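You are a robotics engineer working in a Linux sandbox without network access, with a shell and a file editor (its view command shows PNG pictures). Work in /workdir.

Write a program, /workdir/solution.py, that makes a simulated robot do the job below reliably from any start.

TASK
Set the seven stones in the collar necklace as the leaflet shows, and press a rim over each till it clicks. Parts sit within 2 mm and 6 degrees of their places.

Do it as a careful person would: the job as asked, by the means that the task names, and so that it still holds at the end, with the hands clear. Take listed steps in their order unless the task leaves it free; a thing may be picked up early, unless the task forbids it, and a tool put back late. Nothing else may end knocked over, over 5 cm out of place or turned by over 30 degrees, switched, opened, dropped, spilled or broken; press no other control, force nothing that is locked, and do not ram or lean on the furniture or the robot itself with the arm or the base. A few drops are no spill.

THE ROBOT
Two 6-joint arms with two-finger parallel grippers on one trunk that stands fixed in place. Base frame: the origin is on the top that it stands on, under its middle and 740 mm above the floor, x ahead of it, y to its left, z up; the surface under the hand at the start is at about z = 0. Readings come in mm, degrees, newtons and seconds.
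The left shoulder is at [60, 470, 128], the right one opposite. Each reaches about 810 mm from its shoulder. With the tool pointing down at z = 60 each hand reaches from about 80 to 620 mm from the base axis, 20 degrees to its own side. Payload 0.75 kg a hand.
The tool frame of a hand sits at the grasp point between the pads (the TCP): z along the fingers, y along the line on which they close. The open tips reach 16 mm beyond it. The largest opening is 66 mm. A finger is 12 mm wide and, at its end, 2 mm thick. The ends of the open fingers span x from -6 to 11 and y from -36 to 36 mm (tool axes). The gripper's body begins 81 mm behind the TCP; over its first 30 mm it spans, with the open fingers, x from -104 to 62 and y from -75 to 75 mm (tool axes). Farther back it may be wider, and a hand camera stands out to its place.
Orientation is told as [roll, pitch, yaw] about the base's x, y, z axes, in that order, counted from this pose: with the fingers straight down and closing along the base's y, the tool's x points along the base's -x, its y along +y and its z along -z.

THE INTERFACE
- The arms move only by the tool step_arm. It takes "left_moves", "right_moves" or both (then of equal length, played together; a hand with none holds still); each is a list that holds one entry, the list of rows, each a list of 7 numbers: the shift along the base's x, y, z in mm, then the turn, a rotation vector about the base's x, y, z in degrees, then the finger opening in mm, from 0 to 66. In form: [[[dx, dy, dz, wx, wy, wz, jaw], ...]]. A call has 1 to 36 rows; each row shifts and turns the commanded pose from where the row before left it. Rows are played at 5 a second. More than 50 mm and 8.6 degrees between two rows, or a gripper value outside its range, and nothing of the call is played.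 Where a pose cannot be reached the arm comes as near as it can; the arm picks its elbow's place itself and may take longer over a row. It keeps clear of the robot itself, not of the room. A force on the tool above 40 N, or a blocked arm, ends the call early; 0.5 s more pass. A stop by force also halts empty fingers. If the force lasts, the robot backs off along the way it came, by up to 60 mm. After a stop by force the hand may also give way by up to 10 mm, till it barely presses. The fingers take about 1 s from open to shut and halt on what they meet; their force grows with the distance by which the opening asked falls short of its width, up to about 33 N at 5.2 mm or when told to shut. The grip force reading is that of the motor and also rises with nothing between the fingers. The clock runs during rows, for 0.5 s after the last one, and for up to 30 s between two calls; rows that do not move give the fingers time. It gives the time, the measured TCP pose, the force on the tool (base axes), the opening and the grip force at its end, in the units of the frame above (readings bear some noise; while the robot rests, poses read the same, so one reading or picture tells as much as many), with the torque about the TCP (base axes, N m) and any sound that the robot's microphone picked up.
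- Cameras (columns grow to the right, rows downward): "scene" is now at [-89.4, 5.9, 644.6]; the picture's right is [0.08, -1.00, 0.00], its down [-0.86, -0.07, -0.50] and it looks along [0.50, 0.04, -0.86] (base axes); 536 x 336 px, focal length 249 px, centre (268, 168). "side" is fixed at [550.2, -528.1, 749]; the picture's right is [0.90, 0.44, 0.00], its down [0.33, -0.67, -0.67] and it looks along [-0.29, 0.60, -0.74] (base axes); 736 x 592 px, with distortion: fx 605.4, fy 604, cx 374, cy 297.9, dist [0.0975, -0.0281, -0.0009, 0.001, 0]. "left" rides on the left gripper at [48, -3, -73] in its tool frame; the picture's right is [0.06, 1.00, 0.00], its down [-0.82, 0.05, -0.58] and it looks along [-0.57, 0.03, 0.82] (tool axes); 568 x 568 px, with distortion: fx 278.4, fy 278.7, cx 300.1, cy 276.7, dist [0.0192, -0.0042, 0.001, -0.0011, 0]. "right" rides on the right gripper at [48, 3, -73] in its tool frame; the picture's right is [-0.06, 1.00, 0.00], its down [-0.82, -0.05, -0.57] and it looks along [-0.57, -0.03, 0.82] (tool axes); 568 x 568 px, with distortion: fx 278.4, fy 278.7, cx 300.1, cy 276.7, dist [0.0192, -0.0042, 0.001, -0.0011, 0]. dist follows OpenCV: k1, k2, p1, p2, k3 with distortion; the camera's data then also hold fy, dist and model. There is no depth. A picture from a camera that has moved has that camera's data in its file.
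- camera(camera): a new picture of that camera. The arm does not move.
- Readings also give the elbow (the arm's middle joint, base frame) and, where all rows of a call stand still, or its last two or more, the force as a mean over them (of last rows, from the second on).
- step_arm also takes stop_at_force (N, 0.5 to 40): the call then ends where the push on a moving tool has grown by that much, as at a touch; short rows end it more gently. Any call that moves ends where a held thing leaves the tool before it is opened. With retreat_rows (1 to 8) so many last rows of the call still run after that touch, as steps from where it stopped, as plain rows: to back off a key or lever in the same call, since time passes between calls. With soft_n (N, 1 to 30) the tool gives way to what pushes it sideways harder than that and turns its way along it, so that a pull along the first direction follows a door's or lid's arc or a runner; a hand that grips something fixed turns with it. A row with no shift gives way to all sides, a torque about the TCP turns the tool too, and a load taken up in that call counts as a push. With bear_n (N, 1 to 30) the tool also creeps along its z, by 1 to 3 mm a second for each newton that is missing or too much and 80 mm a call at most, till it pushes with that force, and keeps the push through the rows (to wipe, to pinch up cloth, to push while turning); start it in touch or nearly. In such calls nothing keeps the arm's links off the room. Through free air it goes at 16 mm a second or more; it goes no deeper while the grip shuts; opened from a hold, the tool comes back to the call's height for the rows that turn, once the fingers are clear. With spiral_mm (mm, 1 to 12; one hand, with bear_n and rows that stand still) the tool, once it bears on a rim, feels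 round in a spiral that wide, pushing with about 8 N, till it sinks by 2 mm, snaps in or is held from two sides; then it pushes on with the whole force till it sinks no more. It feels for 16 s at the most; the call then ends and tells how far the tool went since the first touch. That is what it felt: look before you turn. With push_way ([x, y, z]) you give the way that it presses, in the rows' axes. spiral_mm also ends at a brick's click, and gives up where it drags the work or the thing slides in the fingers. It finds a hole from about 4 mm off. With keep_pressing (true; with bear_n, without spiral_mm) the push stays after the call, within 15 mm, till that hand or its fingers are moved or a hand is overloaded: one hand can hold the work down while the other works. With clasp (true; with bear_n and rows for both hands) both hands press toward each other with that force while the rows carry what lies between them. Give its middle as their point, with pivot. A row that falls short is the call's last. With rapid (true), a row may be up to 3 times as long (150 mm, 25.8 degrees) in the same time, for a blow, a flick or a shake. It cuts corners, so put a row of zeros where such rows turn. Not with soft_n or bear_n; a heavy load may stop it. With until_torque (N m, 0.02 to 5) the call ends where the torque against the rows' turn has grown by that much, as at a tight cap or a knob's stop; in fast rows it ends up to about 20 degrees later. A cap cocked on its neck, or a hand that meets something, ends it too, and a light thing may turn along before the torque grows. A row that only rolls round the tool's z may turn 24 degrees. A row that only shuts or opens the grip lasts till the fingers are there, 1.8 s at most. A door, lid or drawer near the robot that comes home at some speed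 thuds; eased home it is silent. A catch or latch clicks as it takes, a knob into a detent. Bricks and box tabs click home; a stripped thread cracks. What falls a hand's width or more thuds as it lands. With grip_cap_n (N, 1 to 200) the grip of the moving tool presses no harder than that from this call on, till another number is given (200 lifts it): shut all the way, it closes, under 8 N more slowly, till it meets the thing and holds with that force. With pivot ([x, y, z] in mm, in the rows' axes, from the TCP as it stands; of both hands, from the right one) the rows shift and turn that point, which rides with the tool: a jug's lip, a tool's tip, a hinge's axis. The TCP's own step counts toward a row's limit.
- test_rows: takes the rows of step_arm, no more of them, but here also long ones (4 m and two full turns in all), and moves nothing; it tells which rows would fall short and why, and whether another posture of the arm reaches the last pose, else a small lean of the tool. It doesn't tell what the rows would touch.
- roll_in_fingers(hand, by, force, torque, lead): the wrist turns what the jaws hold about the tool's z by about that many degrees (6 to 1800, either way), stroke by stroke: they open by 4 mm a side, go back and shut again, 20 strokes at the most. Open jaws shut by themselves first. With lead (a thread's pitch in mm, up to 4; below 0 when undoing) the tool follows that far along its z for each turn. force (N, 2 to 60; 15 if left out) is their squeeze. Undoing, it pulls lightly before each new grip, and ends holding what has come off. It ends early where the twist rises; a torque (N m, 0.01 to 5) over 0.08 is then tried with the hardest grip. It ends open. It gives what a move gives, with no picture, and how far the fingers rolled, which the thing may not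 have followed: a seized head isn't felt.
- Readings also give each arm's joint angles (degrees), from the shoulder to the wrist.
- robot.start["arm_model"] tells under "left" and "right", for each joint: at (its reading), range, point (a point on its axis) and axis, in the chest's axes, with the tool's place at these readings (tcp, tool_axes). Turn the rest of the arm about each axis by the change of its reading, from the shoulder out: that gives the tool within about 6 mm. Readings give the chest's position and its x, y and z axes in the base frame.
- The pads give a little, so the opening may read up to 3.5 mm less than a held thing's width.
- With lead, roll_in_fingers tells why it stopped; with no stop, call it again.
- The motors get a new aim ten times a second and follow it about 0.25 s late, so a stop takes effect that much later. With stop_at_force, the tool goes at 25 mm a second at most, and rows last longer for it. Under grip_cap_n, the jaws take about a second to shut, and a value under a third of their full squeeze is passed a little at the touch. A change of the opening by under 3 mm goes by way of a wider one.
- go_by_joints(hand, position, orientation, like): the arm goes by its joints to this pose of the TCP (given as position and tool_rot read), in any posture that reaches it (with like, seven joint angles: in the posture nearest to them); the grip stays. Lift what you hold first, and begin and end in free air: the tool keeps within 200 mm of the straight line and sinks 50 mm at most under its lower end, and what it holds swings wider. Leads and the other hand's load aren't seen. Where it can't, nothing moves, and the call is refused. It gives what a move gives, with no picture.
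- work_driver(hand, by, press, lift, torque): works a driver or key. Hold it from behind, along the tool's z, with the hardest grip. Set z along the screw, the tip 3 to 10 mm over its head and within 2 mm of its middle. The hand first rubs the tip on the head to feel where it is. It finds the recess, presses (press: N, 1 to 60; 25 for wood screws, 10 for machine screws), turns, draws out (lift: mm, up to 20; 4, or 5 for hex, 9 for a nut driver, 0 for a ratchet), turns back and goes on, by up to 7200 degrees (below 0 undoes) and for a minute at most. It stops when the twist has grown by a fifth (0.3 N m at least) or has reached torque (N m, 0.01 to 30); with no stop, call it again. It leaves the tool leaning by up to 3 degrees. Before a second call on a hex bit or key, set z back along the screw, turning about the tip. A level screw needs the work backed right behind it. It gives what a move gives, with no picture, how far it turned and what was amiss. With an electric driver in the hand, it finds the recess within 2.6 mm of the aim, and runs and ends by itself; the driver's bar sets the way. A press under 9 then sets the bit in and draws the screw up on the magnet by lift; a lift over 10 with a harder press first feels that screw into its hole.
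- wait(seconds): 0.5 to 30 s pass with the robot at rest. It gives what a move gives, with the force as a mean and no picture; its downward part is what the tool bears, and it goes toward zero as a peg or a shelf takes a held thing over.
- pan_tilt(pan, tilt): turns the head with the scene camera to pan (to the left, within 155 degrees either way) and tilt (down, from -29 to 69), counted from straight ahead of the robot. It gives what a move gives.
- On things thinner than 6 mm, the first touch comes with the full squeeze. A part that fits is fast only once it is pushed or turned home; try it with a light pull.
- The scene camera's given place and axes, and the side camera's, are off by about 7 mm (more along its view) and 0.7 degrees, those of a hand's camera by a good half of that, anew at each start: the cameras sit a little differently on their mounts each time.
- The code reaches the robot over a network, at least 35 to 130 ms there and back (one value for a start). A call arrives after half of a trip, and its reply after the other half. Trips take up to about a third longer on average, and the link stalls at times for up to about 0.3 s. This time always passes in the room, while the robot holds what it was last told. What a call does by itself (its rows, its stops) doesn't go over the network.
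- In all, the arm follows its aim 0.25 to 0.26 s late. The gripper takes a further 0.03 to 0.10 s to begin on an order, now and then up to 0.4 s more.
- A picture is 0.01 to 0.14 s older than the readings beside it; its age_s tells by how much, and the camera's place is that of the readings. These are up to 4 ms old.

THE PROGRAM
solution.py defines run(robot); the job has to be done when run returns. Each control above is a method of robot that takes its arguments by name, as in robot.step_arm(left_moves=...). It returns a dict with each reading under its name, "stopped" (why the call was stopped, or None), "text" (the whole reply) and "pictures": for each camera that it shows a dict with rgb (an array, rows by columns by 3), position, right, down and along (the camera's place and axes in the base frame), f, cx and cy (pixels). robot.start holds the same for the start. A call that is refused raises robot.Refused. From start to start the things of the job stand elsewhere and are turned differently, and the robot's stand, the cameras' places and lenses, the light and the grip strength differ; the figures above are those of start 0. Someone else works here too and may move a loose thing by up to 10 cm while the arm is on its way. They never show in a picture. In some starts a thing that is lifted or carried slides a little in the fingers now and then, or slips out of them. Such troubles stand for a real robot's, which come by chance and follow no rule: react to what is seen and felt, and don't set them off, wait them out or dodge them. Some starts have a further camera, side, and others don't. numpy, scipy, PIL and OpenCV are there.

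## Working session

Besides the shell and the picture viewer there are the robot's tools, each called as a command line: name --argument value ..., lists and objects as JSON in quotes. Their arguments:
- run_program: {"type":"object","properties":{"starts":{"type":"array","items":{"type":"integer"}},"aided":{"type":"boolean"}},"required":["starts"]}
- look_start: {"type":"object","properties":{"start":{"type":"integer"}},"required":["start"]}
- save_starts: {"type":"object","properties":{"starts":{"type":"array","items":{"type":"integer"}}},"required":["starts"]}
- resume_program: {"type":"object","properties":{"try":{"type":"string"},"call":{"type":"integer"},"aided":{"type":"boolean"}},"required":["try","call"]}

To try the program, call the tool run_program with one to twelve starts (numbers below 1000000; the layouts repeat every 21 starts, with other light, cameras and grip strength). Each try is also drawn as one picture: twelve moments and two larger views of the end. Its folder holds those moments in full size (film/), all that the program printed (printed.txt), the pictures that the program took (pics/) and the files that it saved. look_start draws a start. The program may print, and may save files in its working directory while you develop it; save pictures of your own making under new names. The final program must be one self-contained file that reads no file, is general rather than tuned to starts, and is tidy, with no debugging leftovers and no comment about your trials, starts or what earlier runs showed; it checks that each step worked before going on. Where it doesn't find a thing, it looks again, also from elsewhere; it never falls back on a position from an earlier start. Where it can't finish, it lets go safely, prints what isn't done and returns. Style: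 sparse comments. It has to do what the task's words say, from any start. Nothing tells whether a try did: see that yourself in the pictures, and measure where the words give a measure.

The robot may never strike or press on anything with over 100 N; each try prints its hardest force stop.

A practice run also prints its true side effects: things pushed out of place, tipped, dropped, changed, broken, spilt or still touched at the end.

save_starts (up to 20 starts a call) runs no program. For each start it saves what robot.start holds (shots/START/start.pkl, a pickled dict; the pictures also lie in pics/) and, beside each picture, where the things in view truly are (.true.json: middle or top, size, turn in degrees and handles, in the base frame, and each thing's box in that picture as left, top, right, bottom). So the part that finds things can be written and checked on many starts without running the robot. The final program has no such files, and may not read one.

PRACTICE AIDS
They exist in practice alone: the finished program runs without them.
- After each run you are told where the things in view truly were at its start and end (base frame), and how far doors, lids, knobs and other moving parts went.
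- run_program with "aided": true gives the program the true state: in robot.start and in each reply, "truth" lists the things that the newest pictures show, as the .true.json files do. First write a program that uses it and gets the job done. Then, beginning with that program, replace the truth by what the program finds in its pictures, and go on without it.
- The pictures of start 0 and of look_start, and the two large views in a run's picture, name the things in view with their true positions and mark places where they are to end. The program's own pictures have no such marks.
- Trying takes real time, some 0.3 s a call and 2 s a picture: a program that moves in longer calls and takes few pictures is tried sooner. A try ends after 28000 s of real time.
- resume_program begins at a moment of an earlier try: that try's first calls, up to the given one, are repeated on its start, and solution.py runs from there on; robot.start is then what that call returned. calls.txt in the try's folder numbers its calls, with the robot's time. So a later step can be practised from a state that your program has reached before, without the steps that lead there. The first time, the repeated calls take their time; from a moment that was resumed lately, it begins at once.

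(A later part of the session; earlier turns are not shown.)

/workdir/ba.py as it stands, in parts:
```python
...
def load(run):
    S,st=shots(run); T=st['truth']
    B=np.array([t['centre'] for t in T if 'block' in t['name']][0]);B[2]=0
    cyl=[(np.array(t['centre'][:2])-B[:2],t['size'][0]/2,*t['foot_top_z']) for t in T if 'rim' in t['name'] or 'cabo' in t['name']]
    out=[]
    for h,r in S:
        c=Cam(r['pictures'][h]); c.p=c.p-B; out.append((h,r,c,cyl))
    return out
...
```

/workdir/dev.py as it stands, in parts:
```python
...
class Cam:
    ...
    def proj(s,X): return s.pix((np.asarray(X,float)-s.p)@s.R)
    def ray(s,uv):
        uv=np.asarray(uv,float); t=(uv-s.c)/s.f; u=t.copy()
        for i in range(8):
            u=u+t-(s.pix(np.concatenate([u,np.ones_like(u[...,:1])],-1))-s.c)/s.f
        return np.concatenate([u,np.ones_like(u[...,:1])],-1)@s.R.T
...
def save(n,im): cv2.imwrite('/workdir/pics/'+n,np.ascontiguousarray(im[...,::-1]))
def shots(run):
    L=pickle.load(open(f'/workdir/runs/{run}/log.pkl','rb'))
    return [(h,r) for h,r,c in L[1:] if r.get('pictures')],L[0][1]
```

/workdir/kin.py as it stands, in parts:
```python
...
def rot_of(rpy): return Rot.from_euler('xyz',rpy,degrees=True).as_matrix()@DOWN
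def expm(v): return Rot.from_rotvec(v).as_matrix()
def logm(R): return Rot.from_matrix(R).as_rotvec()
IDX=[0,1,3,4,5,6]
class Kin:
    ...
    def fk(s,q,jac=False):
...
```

View /workdir/pics/a.png

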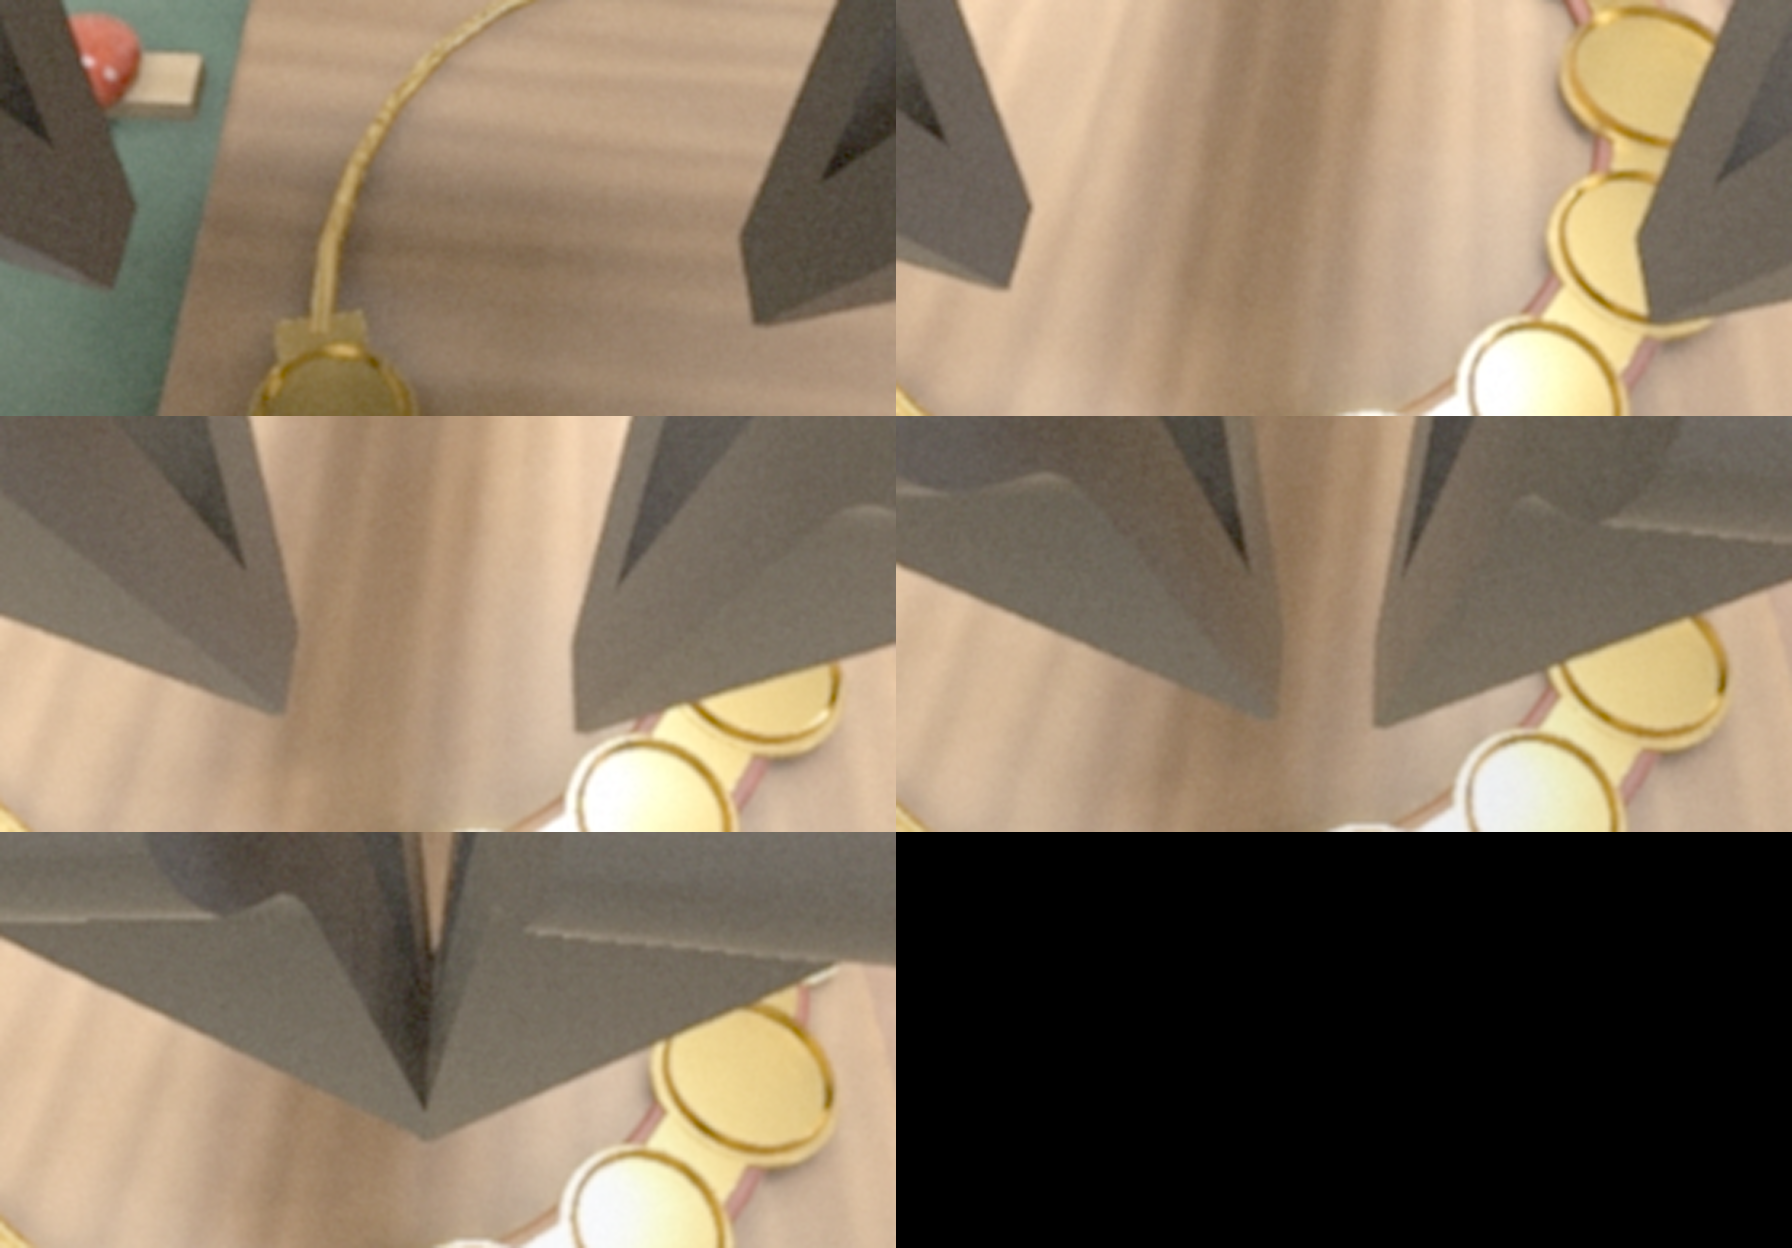

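```bash
cd /workdir && cat > f2.py <<'E'
from dev import *
np.set_printoptions(precision=3,suppress=True,linewidth=200)
for run in ('005_start0','005_start6'):
  S,st=shots(run)
  K={h:Kin(st,h) for h in('left','right')}
  print({k:v for k,v in S[0][1]['pictures']['left'].items() if k!='rgb'})
  for h,r in S:
    c=Cam(r['pictures'][h]); R=rot_of(r[h+'_tool_rot']); p=np.array(r[h+'_position'])
    q=np.radians(r[h+'_joint angles'])[IDX]; pq,Rq=K[h].fk(q)
    if 'R0' not in K[h].__dict__ or not hasattr(K[h],'M'): K[h].M=R.T@c.R; K[h].t=R.T@(c.p-p)
    Rc=c.R@K[h].M.T; pc=c.p-Rc@K[h].t
    print(h,r[h+'_tool_rot'][2],'read-cam',p-pc,np.degrees(logm(R@Rc.T)),' fk-cam',pq-pc,np.degrees(logm(Rq@Rc.T)),' fk-read',pq-p)
E
python f2.py
```

```text
{'position': array([237. , 179.1, 277.3]), 'right': array([-0.06 ,  0.998, -0.007]), 'down': array([0.813, 0.053, 0.58 ]), 'along': array([ 0.579,  0.029, -0.815]), 'f': 278.4, 'cx': 300.1, 'cy': 276.7, 'fy': 278.7, 'dist': array([ 0.019, -0.004,  0.001, -0.001,  0.   ]), 'model': 'radial', 'age_s': 0.041}
left -0.1 read-cam [0. 0. 0.] [-0.  0.  0.]  fk-cam [ 0.058 -0.316  0.022] [-0.074 -0.015  0.042]  fk-read [ 0.058 -0.316  0.022]
left 0.1 read-cam [-0.594 -0.193  0.099] [-0.03   0.     0.016]  fk-cam [-0.231 -0.756  0.257] [-0.097 -0.025  0.058]  fk-read [ 0.363 -0.563  0.158]
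left 0.0 read-cam [-0.094  0.168  0.186] [-0.006 -0.044  0.11 ]  fk-cam [-0.079  0.135  0.234] [-0.015 -0.066  0.066]  fk-read [ 0.015 -0.032  0.048]
left -0.1 read-cam [-0.085 -0.111  0.248] [-0.053 -0.032  0.051]  fk-cam [ 0.25  -0.446 -0.171] [ 0.001 -0.04   0.098]  fk-read [ 0.334 -0.335 -0.419]
left 0.0 read-cam [-0.265  0.152  0.138] [-0.08   0.014  0.051]  fk-cam [ 0.115 -0.349  0.513] [-0.096 -0.053  0.071]  fk-read [ 0.38  -0.501  0.375]
left 0.0 read-cam [-0.497  0.092 -0.133] [ 0.012 -0.017  0.084]  fk-cam [-0.391  0.001  0.042] [ 0.006 -0.038 -0.038]  fk-read [ 0.106 -0.091  0.175]
left -44.9 read-cam [ 0.218 -0.09   0.059] [ 0.024 -0.009  0.067]  fk-cam [ 0.622 -0.389  0.421] [-0.051 -0.022  0.104]  fk-read [ 0.404 -0.299  0.362]
left -89.8 read-cam [ 0.759 -0.204  0.012] [-0.005 -0.098  0.015]  fk-cam [ 0.968  0.116 -0.675] [ 0.066 -0.058  0.035]  fk-read [ 0.209  0.32  -0.687]
left -90.3 read-cam [ 0.279 -0.228  0.262] [ 0.032 -0.122  0.027]  fk-cam [ 0.77  -0.297  0.19 ] [-0.011 -0.099  0.111]  fk-read [ 0.491 -0.069 -0.072]
left -89.9 read-cam [ 0.384 -0.269  0.124] [-0.04  -0.086  0.002]  fk-cam [ 0.33  -0.369 -0.55 ] [ 0.05  -0.003  0.034]  fk-read [-0.053 -0.1   -0.674]
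left -45.2 read-cam [ 0.134 -1.071  0.966] [-0.296 -0.146  0.017]  fk-cam [ 0.262 -1.324  1.543] [-0.322 -0.165  0.08 ]  fk-read [ 0.128 -0.253  0.577]
left 29.4 read-cam [-0.804 -0.139 -0.024] [-0.055 -0.053  0.059]  fk-cam [-0.495 -0.698  0.355] [-0.138 -0.023 -0.031]  fk-read [ 0.31  -0.559  0.379]
left -0.2 read-cam [-0.217  0.363  0.04 ] [-0.109  0.028  0.067]  fk-cam [ 0.426  0.149 -0.557] [-0.03  -0.021  0.04 ]  fk-read [ 0.643 -0.214 -0.598]
right -0.2 read-cam [0. 0. 0.] [ 0.  0. -0.]  fk-cam [ 0.138 -0.085 -0.107] [-0.091  0.054  0.008]  fk-read [ 0.138 -0.085 -0.107]
right -0.3 read-cam [ 0.041  0.408 -0.033] [-0.029  0.059 -0.071]  fk-cam [0.36  0.21  0.168] [-0.009 -0.005 -0.004]  fk-read [ 0.318 -0.198  0.201]
right -0.2 read-cam [-0.306  0.19   0.143] [-0.053  0.01  -0.051]  fk-cam [-0.051  0.303  0.025] [-0.02  -0.016  0.004]  fk-read [ 0.254  0.113 -0.118]
right -0.3 read-cam [-0.055  0.033 -0.023] [-0.027  0.021 -0.081]  fk-cam [0.71  0.088 0.015] [ 0.016 -0.037 -0.035]  fk-read [0.765 0.055 0.038]
right -0.2 read-cam [-0.119  0.097  0.151] [ 0.034  0.05  -0.033]  fk-cam [0.336 0.28  0.476] [ 0.085 -0.023 -0.102]  fk-read [0.454 0.183 0.325]
right -0.3 read-cam [0.118 0.01  0.233] [-0.002  0.038 -0.099]  fk-cam [ 0.434 -0.231 -0.199] [-0.024  0.033 -0.048]  fk-read [ 0.316 -0.242 -0.431]
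right 44.7 read-cam [0.481 0.073 0.098] [-0.123  0.049 -0.088]  fk-cam [0.33  0.046 0.327] [-0.037  0.014 -0.033]  fk-read [-0.151 -0.028  0.23 ]
right 90.0 read-cam [ 0.558 -0.535 -0.179] [-0.11  -0.021  0.001]  fk-cam [ 0.286 -0.486  0.063] [-0.134 -0.035 -0.017]  fk-read [-0.272  0.049  0.242]
right 90.0 read-cam [ 0.441 -0.462 -0.016] [-0.097 -0.097 -0.075]  fk-cam [ 0.292 -0.581 -0.451] [-0.243 -0.043  0.04 ]  fk-read [-0.149 -0.119 -0.436]
right 90.1 read-cam [ 0.463 -0.309  0.015] [-0.142 -0.05   0.008]  fk-cam [ 1.302 -0.422 -0.223] [-0.141 -0.097 -0.031]  fk-read [ 0.839 -0.113 -0.238]
right 44.9 read-cam [ 0.008 -0.234  0.274] [-0.095  0.005 -0.089]  fk-cam [-0.14  -0.184 -0.058] [-0.102  0.017 -0.018]  fk-read [-0.148  0.05  -0.331]
right -29.5 read-cam [0.133 0.603 0.192] [-0.008  0.038 -0.014]  fk-cam [-0.062  0.626  0.202] [ 0.028  0.058 -0.069]  fk-read [-0.195  0.023  0.01 ]
right -0.2 read-cam [-0.514  0.19  -0.182] [ 0.004  0.049 -0.   ]  fk-cam [-0.491 -0.114 -0.466] [-0.089  0.05  -0.076]  fk-read [ 0.023 -0.304 -0.283]
{'position': array([284.2, 228.5, 275.6]), 'right': array([-0.059,  0.998, -0.01 ]), 'down': array([0.812, 0.053, 0.582]), 'along': array([ 0.581,  0.026, -0.813]), 'f': 278.4, 'cx': 300.1, 'cy': 276.7, 'fy': 278.7, 'dist': array([ 0.019, -0.004,  0.001, -0.001,  0.   ]), 'model': 'radial', 'age_s': 0.047}
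left -0.1 read-cam [0. 0. 0.] [-0.  0. -0.]  fk-cam [-0.191  0.035 -0.024] [-0.04   0.093  0.06 ]  fk-read [-0.191  0.035 -0.024]
left -0.1 read-cam [-0.185 -0.053  0.012] [ 0.001 -0.014  0.055]  fk-cam [-0.004 -0.217  0.461] [-0.091 -0.012  0.041]  fk-read [ 0.181 -0.164  0.45 ]
left -0.1 read-cam [-0.165  0.261 -0.357] [-0.013  0.071  0.07 ]  fk-cam [-0.533  0.355 -0.575] [0.102 0.066 0.019]  fk-read [-0.368  0.094 -0.218]
left -0.2 read-cam [-0.189 -0.138 -0.302] [-0.016  0.049  0.012]  fk-cam [-0.013  0.138 -0.364] [0.022 0.111 0.062]  fk-read [ 0.176  0.276 -0.063]
left -0.2 read-cam [ 0.029 -0.133  0.073] [-0.004  0.056 -0.038]  fk-cam [-0.007 -0.38   0.07 ] [-0.017 -0.026 -0.005]  fk-read [-0.036 -0.247 -0.003]
left -0.2 read-cam [ 0.134 -0.099 -0.336] [-0.021  0.071  0.029]  fk-cam [-0.119 -0.03  -0.468] [0.025 0.072 0.058]  fk-read [-0.253  0.069 -0.133]
left -45.0 read-cam [-0.638 -0.498 -0.252] [ 0.078 -0.002 -0.017]  fk-cam [-0.165 -0.263 -0.321] [0.055 0.026 0.084]  fk-read [ 0.473  0.235 -0.069]
left -89.9 read-cam [-1.085 -0.555 -0.491] [ 0.067 -0.054 -0.008]  fk-cam [-0.387 -0.69   0.223] [ 0.036 -0.102  0.083]  fk-read [ 0.698 -0.135  0.714]
left -90.0 read-cam [-0.927 -0.395 -0.417] [ 0.124 -0.05   0.032]  fk-cam [-0.553 -0.142 -0.246] [ 0.163 -0.013  0.035]  fk-read [0.375 0.253 0.171]
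left -89.9 read-cam [-0.891 -0.412 -0.181] [ 0.081 -0.076  0.026]  fk-cam [-1.159 -0.311  0.055] [ 0.122 -0.013 -0.021]  fk-read [-0.268  0.1    0.236]
left -45.2 read-cam [-0.169 -0.184  0.067] [0.039 0.053 0.073]  fk-cam [ 0.067 -0.075  0.274] [0.037 0.037 0.045]  fk-read [0.236 0.108 0.207]
left 29.7 read-cam [-0.26   0.178 -0.165] [-0.084  0.     0.051]  fk-cam [ 0.005  0.24  -0.078] [-0.076  0.02   0.056]  fk-read [0.265 0.062 0.087]
left -0.5 read-cam [0.068 0.009 0.152] [-0.031  0.064  0.014]  fk-cam [ 0.486 -0.048  0.862] [-0.081  0.048  0.079]  fk-read [ 0.417 -0.057  0.71 ]
right 0.1 read-cam [-0.  0.  0.] [ 0.  0. -0.]  fk-cam [-0.187 -0.211 -0.233] [-0.089  0.062  0.042]  fk-read [-0.187 -0.211 -0.233]
right -0.1 read-cam [ 0.253 -0.258  0.174] [ 0.065 -0.044  0.003]  fk-cam [ 0.08  -0.147  0.528] [ 0.06  -0.064  0.014]  fk-read [-0.173  0.111  0.354]
right 0.1 read-cam [-0.095 -0.346 -0.151] [-0.013  0.001 -0.035]  fk-cam [-0.387 -0.096  0.039] [ 0.01  -0.037  0.068]  fk-read [-0.292  0.25   0.19 ]
right 0.2 read-cam [ 0.179 -0.099  0.028] [ 0.002 -0.079  0.062]  fk-cam [-0.229  0.222 -0.255] [-0.005 -0.018  0.046]  fk-read [-0.408  0.321 -0.283]
right 0.1 read-cam [ 0.157 -0.102  0.052] [0.014 0.018 0.002]  fk-cam [ 0.104 -0.155  0.635] [ 0.032  0.004 -0.045]  fk-read [-0.054 -0.053  0.583]
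right 0.1 read-cam [-0.207 -0.075 -0.115] [-0.039 -0.084 -0.039]  fk-cam [-0.255  0.169  0.217] [ 0.077 -0.027  0.015]  fk-read [-0.049  0.244  0.333]
right 44.8 read-cam [-0.377 -0.322 -0.177] [ 0.037 -0.049 -0.026]  fk-cam [-0.315 -0.173  0.038] [ 0.046 -0.038  0.043]  fk-read [0.062 0.149 0.215]
right 89.6 read-cam [-0.017 -0.343  0.257] [-0.029 -0.058  0.017]  fk-cam [ 0.4   -0.772  0.387] [-0.036 -0.055 -0.054]  fk-read [ 0.417 -0.428  0.129]
right 90.1 read-cam [-0.158 -0.614  0.067] [ 0.003 -0.054  0.057]  fk-cam [-0.012 -0.782  0.012] [-0.061 -0.039 -0.016]  fk-read [ 0.146 -0.169 -0.055]
right 89.9 read-cam [-0.297 -0.498 -0.097] [ 0.043 -0.069 -0.007]  fk-cam [-0.141 -0.643  0.163] [ 0.017 -0.022 -0.001]  fk-read [ 0.155 -0.145  0.26 ]
right 63.4 read-cam [0.395 0.409 4.608] [ 0.645 -0.313  0.045]  fk-cam [0.505 0.58  4.887] [ 0.671 -0.377  0.047]  fk-read [0.11  0.171 0.279]
right -11.4 read-cam [0.258 0.127 0.071] [ 0.071 -0.019 -0.04 ]  fk-cam [ 0.41  -0.224 -0.305] [-0.078 -0.029  0.017]  fk-read [ 0.152 -0.351 -0.375]
right 20.3 read-cam [-0.671 -0.361 -0.367] [ 0.014 -0.087 -0.019]  fk-cam [-0.807 -0.35  -0.537] [-0.052 -0.062  0.038]  fk-read [-0.137  0.01  -0.171]
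```

```bash
cd /workdir && cat > f3.py <<'E'
from dev import *
from scipy.optimize import least_squares
from scipy.ndimage import gaussian_filter1d
import copy,json
def toolcam(r,h,st):
    c=Cam(r['pictures'][h]); c0=Cam(st['pictures'][h]); R=rot_of(st[h+'_tool_rot'])
    c.R=R.T@c0.R; c.p=R.T@(c0.p-st[h+'_position']); return c
S,st=shots('006_start13')
c=toolcam(S[12][1],'left',st)
def tri(a,b,w):
    d=c.ray(567-np.array([a,b])); 
    A=np.c_[d[0],-d[1]]; s=np.linalg.lstsq(A,[0,w,0],rcond=None)[0]
    return c.p+d[0]*s[0],c.p+d[1]*s[1]
print(tri((172.2,324.7),(361.3,335),65.9),tri((165.3,350.6),(365.9,361.6),65.9))
print(tri((130+105/3.2,260+130/3.2),(130+(793)/3.2,260+110/3.2),67),tri((130,260+262/3.2),(130+895/3.2,260+302/3.2),72))
E
python f3.py
```

```text
(array([ 2.67, 32.55, 14.72]), array([  2.72, -33.35,  14.74])) (array([12.32, 32.39, 14.75]), array([ 12.2 , -33.51,  14.7 ]))
(array([ 1.4 , 32.04,  1.09]), array([ -2.95, -34.55,  -1.82])) (array([18.35, 34.13, -5.02]), array([ 17.63, -37.87,  -5.33]))
```

```bash
cd /workdir && cat > f3.py <<'E'
from dev import *
from scipy.optimize import least_squares
from scipy.ndimage import gaussian_filter1d
import copy,json
def toolcam(r,h,st):
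    c=Cam(r['pictures'][h]); c0=Cam(st['pictures'][h]); R=rot_of(st[h+'_tool_rot'])
    c.R=R.T@c0.R; c.p=R.T@(c0.p-st[h+'_position']); return c
# far top, far corner, near corner, near outer corner, near top
def model(m,w):
    xf,xn,z,g,fx,fy,nx,ny,th=m
    segs=[((xf+fx,g+fy,z-25),(xf,g,z),14,(-1,-1,0)),((xf,g,z),(xn,g,z),8,(0,-1,0)),((xn,g+th,z),(xn+nx,g+th+ny,z-25),14,(1,0,0))]
    X=[];T=[];O=[]
    for s in(1,-1):
        for a,b,n,o in segs:
            a=np.array(a,float);b=np.array(b,float); u=np.linspace(.1,.9,n)[:,None]
            X.append((a+u*(b-a)+[0,w/2,0])*[1,s,1]);T.append(np.tile((b-a)*[1,s,1],(n,1)));O.append(np.tile(np.array(o)*[1,s,1],(n,1)))
    return map(np.vstack,(X,T,O))
def mv(c,d):
    c=copy.copy(c); c.p=c.p+d[:3]; c.R=expm(d[3:]/100)@c.R; return c
def find(c,m,w,L):
    X,T,O=model(m,w); uv=c.proj(X); t=c.proj(X+T*.001)-uv; n=np.c_[t[:,1],-t[:,0]]; n/=np.linalg.norm(n,axis=1)[:,None]
    n*=np.sign(((c.proj(X+O*.1)-uv)*n).sum(1))[:,None]
    img=c.rgb.astype(np.float32); s=np.arange(-L-3,L+3.01,.5)
    q=(uv[:,None]+n[:,None]*s[:,None]).astype(np.float32)
    pr=cv2.remap(img,q[...,0],q[...,1],cv2.INTER_LINEAR).max(2)
    g=gaussian_filter1d(pr,1.5,axis=1,order=1); sm=gaussian_filter1d(pr,1.,axis=1)
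    sc=g[:,6:-6]/(np.minimum.accumulate(sm,axis=1)[:,2:-10]*0+sm[:,2:-10]+10)*(sm[:,2:-10]<110); g=g[:,6:-6]; s=s[6:-6]
    pk=np.zeros_like(g,bool); pk[:,1:-1]=(g[:,1:-1]>g[:,:-2])&(g[:,1:-1]>=g[:,2:])
    i=np.clip((sc*pk).argmax(1),1,len(s)-2); r=np.arange(len(i))
    off=.25*(g[r,i+1]-g[r,i-1])/np.maximum(2*g[r,i]-g[r,i+1]-g[r,i-1],1e-6)
    return uv+n*(s[i]+np.clip(off,-.5,.5))[:,None],n,(sc*pk)[r,i]>.08
if __name__=='__main__':
  V=[]
  for run in('006_start13','005_start0','005_start6','005_start15'):
    S,st=shots(run)
    for h in('left','right'):
        v=[(toolcam(r,h,st),r[h+'_opening']) for hh,r in S if h in r['pictures'] and r[h+'_opening']>5]
        V.append(v[::2]+[x for x in v[1::2] if x[1]<35])
  for i in range(20):
    st=pickle.load(open(f'shots/{i}/start.pkl','rb'))
    for h in('left','right'): V.append([(toolcam(st,h,st),st[h+'_opening'])])
  m=np.array([2.7,12.3,14.7,0,-6,1.5,7,4,.5]); D=np.zeros((len(V),6))
  for it,L in enumerate((25,25,12,6,4,3,3)):
    for k,v in enumerate(V):
        ob=[find(mv(c,D[k]),m,w,L) for c,w in v]
        def f(d): return np.concatenate([((mv(c,d).proj(next(iter(model(m,w))))-o[0])*o[1]).sum(1)*o[2] for (c,w),o in zip(v,ob)]+[d*[.05,.05,.05,.5,.5,.5]])
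        D[k]=least_squares(f,D[k],loss='cauchy',f_scale=max(.4,L/8)).x
    OB=[[find(mv(c,D[k]),m,w,L) for c,w in v] for k,v in enumerate(V[:8])]
    def F(x):
        m=x[:9];d=x[9:].reshape(-1,6)
        return np.concatenate([((mv(c,d[k]).proj(next(iter(model(m,w))))-o[0])*o[1]).sum(1)*o[2] for k,v in enumerate(V[:8]) for (c,w),o in zip(v,OB[k])]+[(d*[.05,.05,.05,1.5,1.5,1.5]).ravel()])
    s=least_squares(F,np.r_[m,D[:8].ravel()],loss='cauchy',f_scale=max(.4,L/8),max_nfev=8); m=s.x[:9]; D[:8]=s.x[9:].reshape(-1,6)
    print(L,m,np.median(abs(s.fun[s.fun!=0])))
  print(D); print(D.mean(0),D.std(0))
  ims=[]
  for k in(0,1,3,5,10,13,20,31):
    c,w=V[k][-1]; c=mv(c,D[k]); im=cv2.resize((255*(c.rgb/255.)**.6).astype(np.uint8),None,fx=3,fy=3,interpolation=cv2.INTER_CUBIC)
    for u in c.proj(next(iter(model(m,w)))): cv2.circle(im,tuple(np.int32((u+.5)*24-4)),10,(255,0,255),-1,cv2.LINE_AA,3)
    ims.append(im[::-1,::-1][720:1150,380:1300])
  save('a.png',np.vstack([np.hstack(ims[i:i+2]) for i in(0,2,4,6)]))
E
time python f3.py
```

```text
25 [-0.46  9.83 14.17 -0.22 -9.97  3.1   5.39  9.22  0.49] 0.20546637990031505
25 [ -0.61   9.3   14.56  -0.16 -10.33   3.17   4.98  10.64   1.83] 0.17077219817139389
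12 [-0.71  9.15 14.61 -0.11 -9.3   2.64  4.94 10.9   1.99] 0.10621437571294651
6 [-0.72  9.11 14.52 -0.1  -9.01  2.49  4.98 10.81  2.04] 0.0935342629618756
4 [-0.73  9.11 14.39 -0.1  -8.99  2.49  4.99 10.8   2.05] 0.09168724011378611
3 [-0.72  9.11 14.29 -0.1  -8.98  2.49  5.   10.8   2.06] 0.09029604900459992
3 [-0.72  9.11 14.29 -0.1  -8.98  2.49  5.   10.79  2.06] 0.08985599189251867
[[-2.48 -0.58 -0.15 -0.82 -0.58 -0.1 ]
 [ 4.23  3.69  0.55  0.55  0.06  0.24]
 [ 0.21  1.58  1.1   0.22  0.13 -0.35]
 [ 1.2   0.55  4.54  0.35 -0.09  0.4 ]
 [-2.31  1.14  0.56 -0.08  0.27 -0.19]
 [-1.76  0.73 -3.38 -0.42 -0.01  0.27]
 [-0.28  0.32  1.42 -0.57 -0.18  0.35]
 [ 1.74  2.62 -7.33  0.46 -0.43 -0.79]
 [ 0.26  1.21  1.14 -0.02  0.03 -0.59]
 [ 1.26  0.57  4.55  0.36 -0.2   0.43]
 [-1.41  0.76  1.91 -0.79  0.29 -0.18]
 [ 5.42 -0.55 -4.78  0.31  0.1  -0.11]
 [ 2.66  0.42 -2.16 -0.77  0.62 -0.42]
 [ 1.23  3.41 -0.91  0.42  0.08  0.03]
 [ 0.49  4.82 -5.37  0.19 -0.09 -0.25]
 [ 5.77 -0.51 -6.79 -0.23  0.69 -0.11]
 [-0.7  -0.69  1.13 -0.77 -0.21 -1.53]
 [ 3.28 -0.59 -0.56  0.28 -0.24  0.2 ]
 [ 3.73 -1.79 -8.65 -0.56  0.43 -0.56]
 [-3.4  -0.22  5.81 -0.31  0.34  1.07]
 [-2.28  0.65  0.64 -0.47  0.21 -0.42]
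 [-3.39 -5.89 -7.9  -2.78  1.24 -6.49]
 [-4.6  -0.7   3.46 -0.44 -0.52 -0.35]
 [-1.81  4.48 -0.48  0.58  0.29 -0.1 ]
 [-7.36  2.82  3.26 -0.56  0.26  0.38]
 [-3.47  4.42  3.13 -0.19 -0.25  0.49]
 [-1.65  4.01  2.68 -0.08  0.21 -0.76]
 [ 6.3  -2.82 -5.06  0.32  0.32  0.14]
 [ 0.86 -2.2  -0.03 -1.07 -0.43 -0.17]
 [-1.74 -1.06 -2.55  2.79  0.16 -0.19]
 [-3.27 -0.29 -6.21 -0.11 -0.35 -0.37]
 [-2.28 -3.15 -1.9  -0.02 -0.07 -1.43]
 [ 4.35  2.11 -0.3  -0.76 -0.15 -0.2 ]
 [ 0.52  1.66  2.47  0.24  0.77 -0.43]
 [-2.64 -0.51 -0.25 -0.71 -0.36 -0.1 ]
 [ 4.11  3.51  0.43  0.41  0.2   0.17]
 [ 8.33  2.95 -4.17 -0.81  0.3  -0.08]
 [ 2.65  3.42  1.38  0.11 -0.82  0.3 ]
 [-0.3  -0.3   1.45 -1.02 -0.19 -0.  ]
 [ 1.65  2.73 -7.35  0.56 -0.35 -0.76]
 [-1.81 -2.35 -4.05 -0.1  -0.06  0.48]
 [ 0.69 -1.94 -0.26  0.42  0.44  0.91]
 [-0.18  4.17  1.85 -0.39 -0.09 -0.79]
 [-1.41 -1.37  3.3   0.49  0.58  0.35]
 [-3.77 -6.01 -1.57 -0.52 -0.16 -0.11]
 [ 0.09 -1.64  3.76  0.64 -0.39  0.38]
 [ 8.19  0.55 -6.26 -0.32  0.77  0.36]
 [-0.62  4.3   3.55 -0.21  1.37 -0.04]]
[ 0.3   0.59 -0.72 -0.13  0.08 -0.23] [3.3  2.53 3.71 0.74 0.44 1.04]
real	0m34.474s
user	0m37.073s
sys	0m0.388s
```

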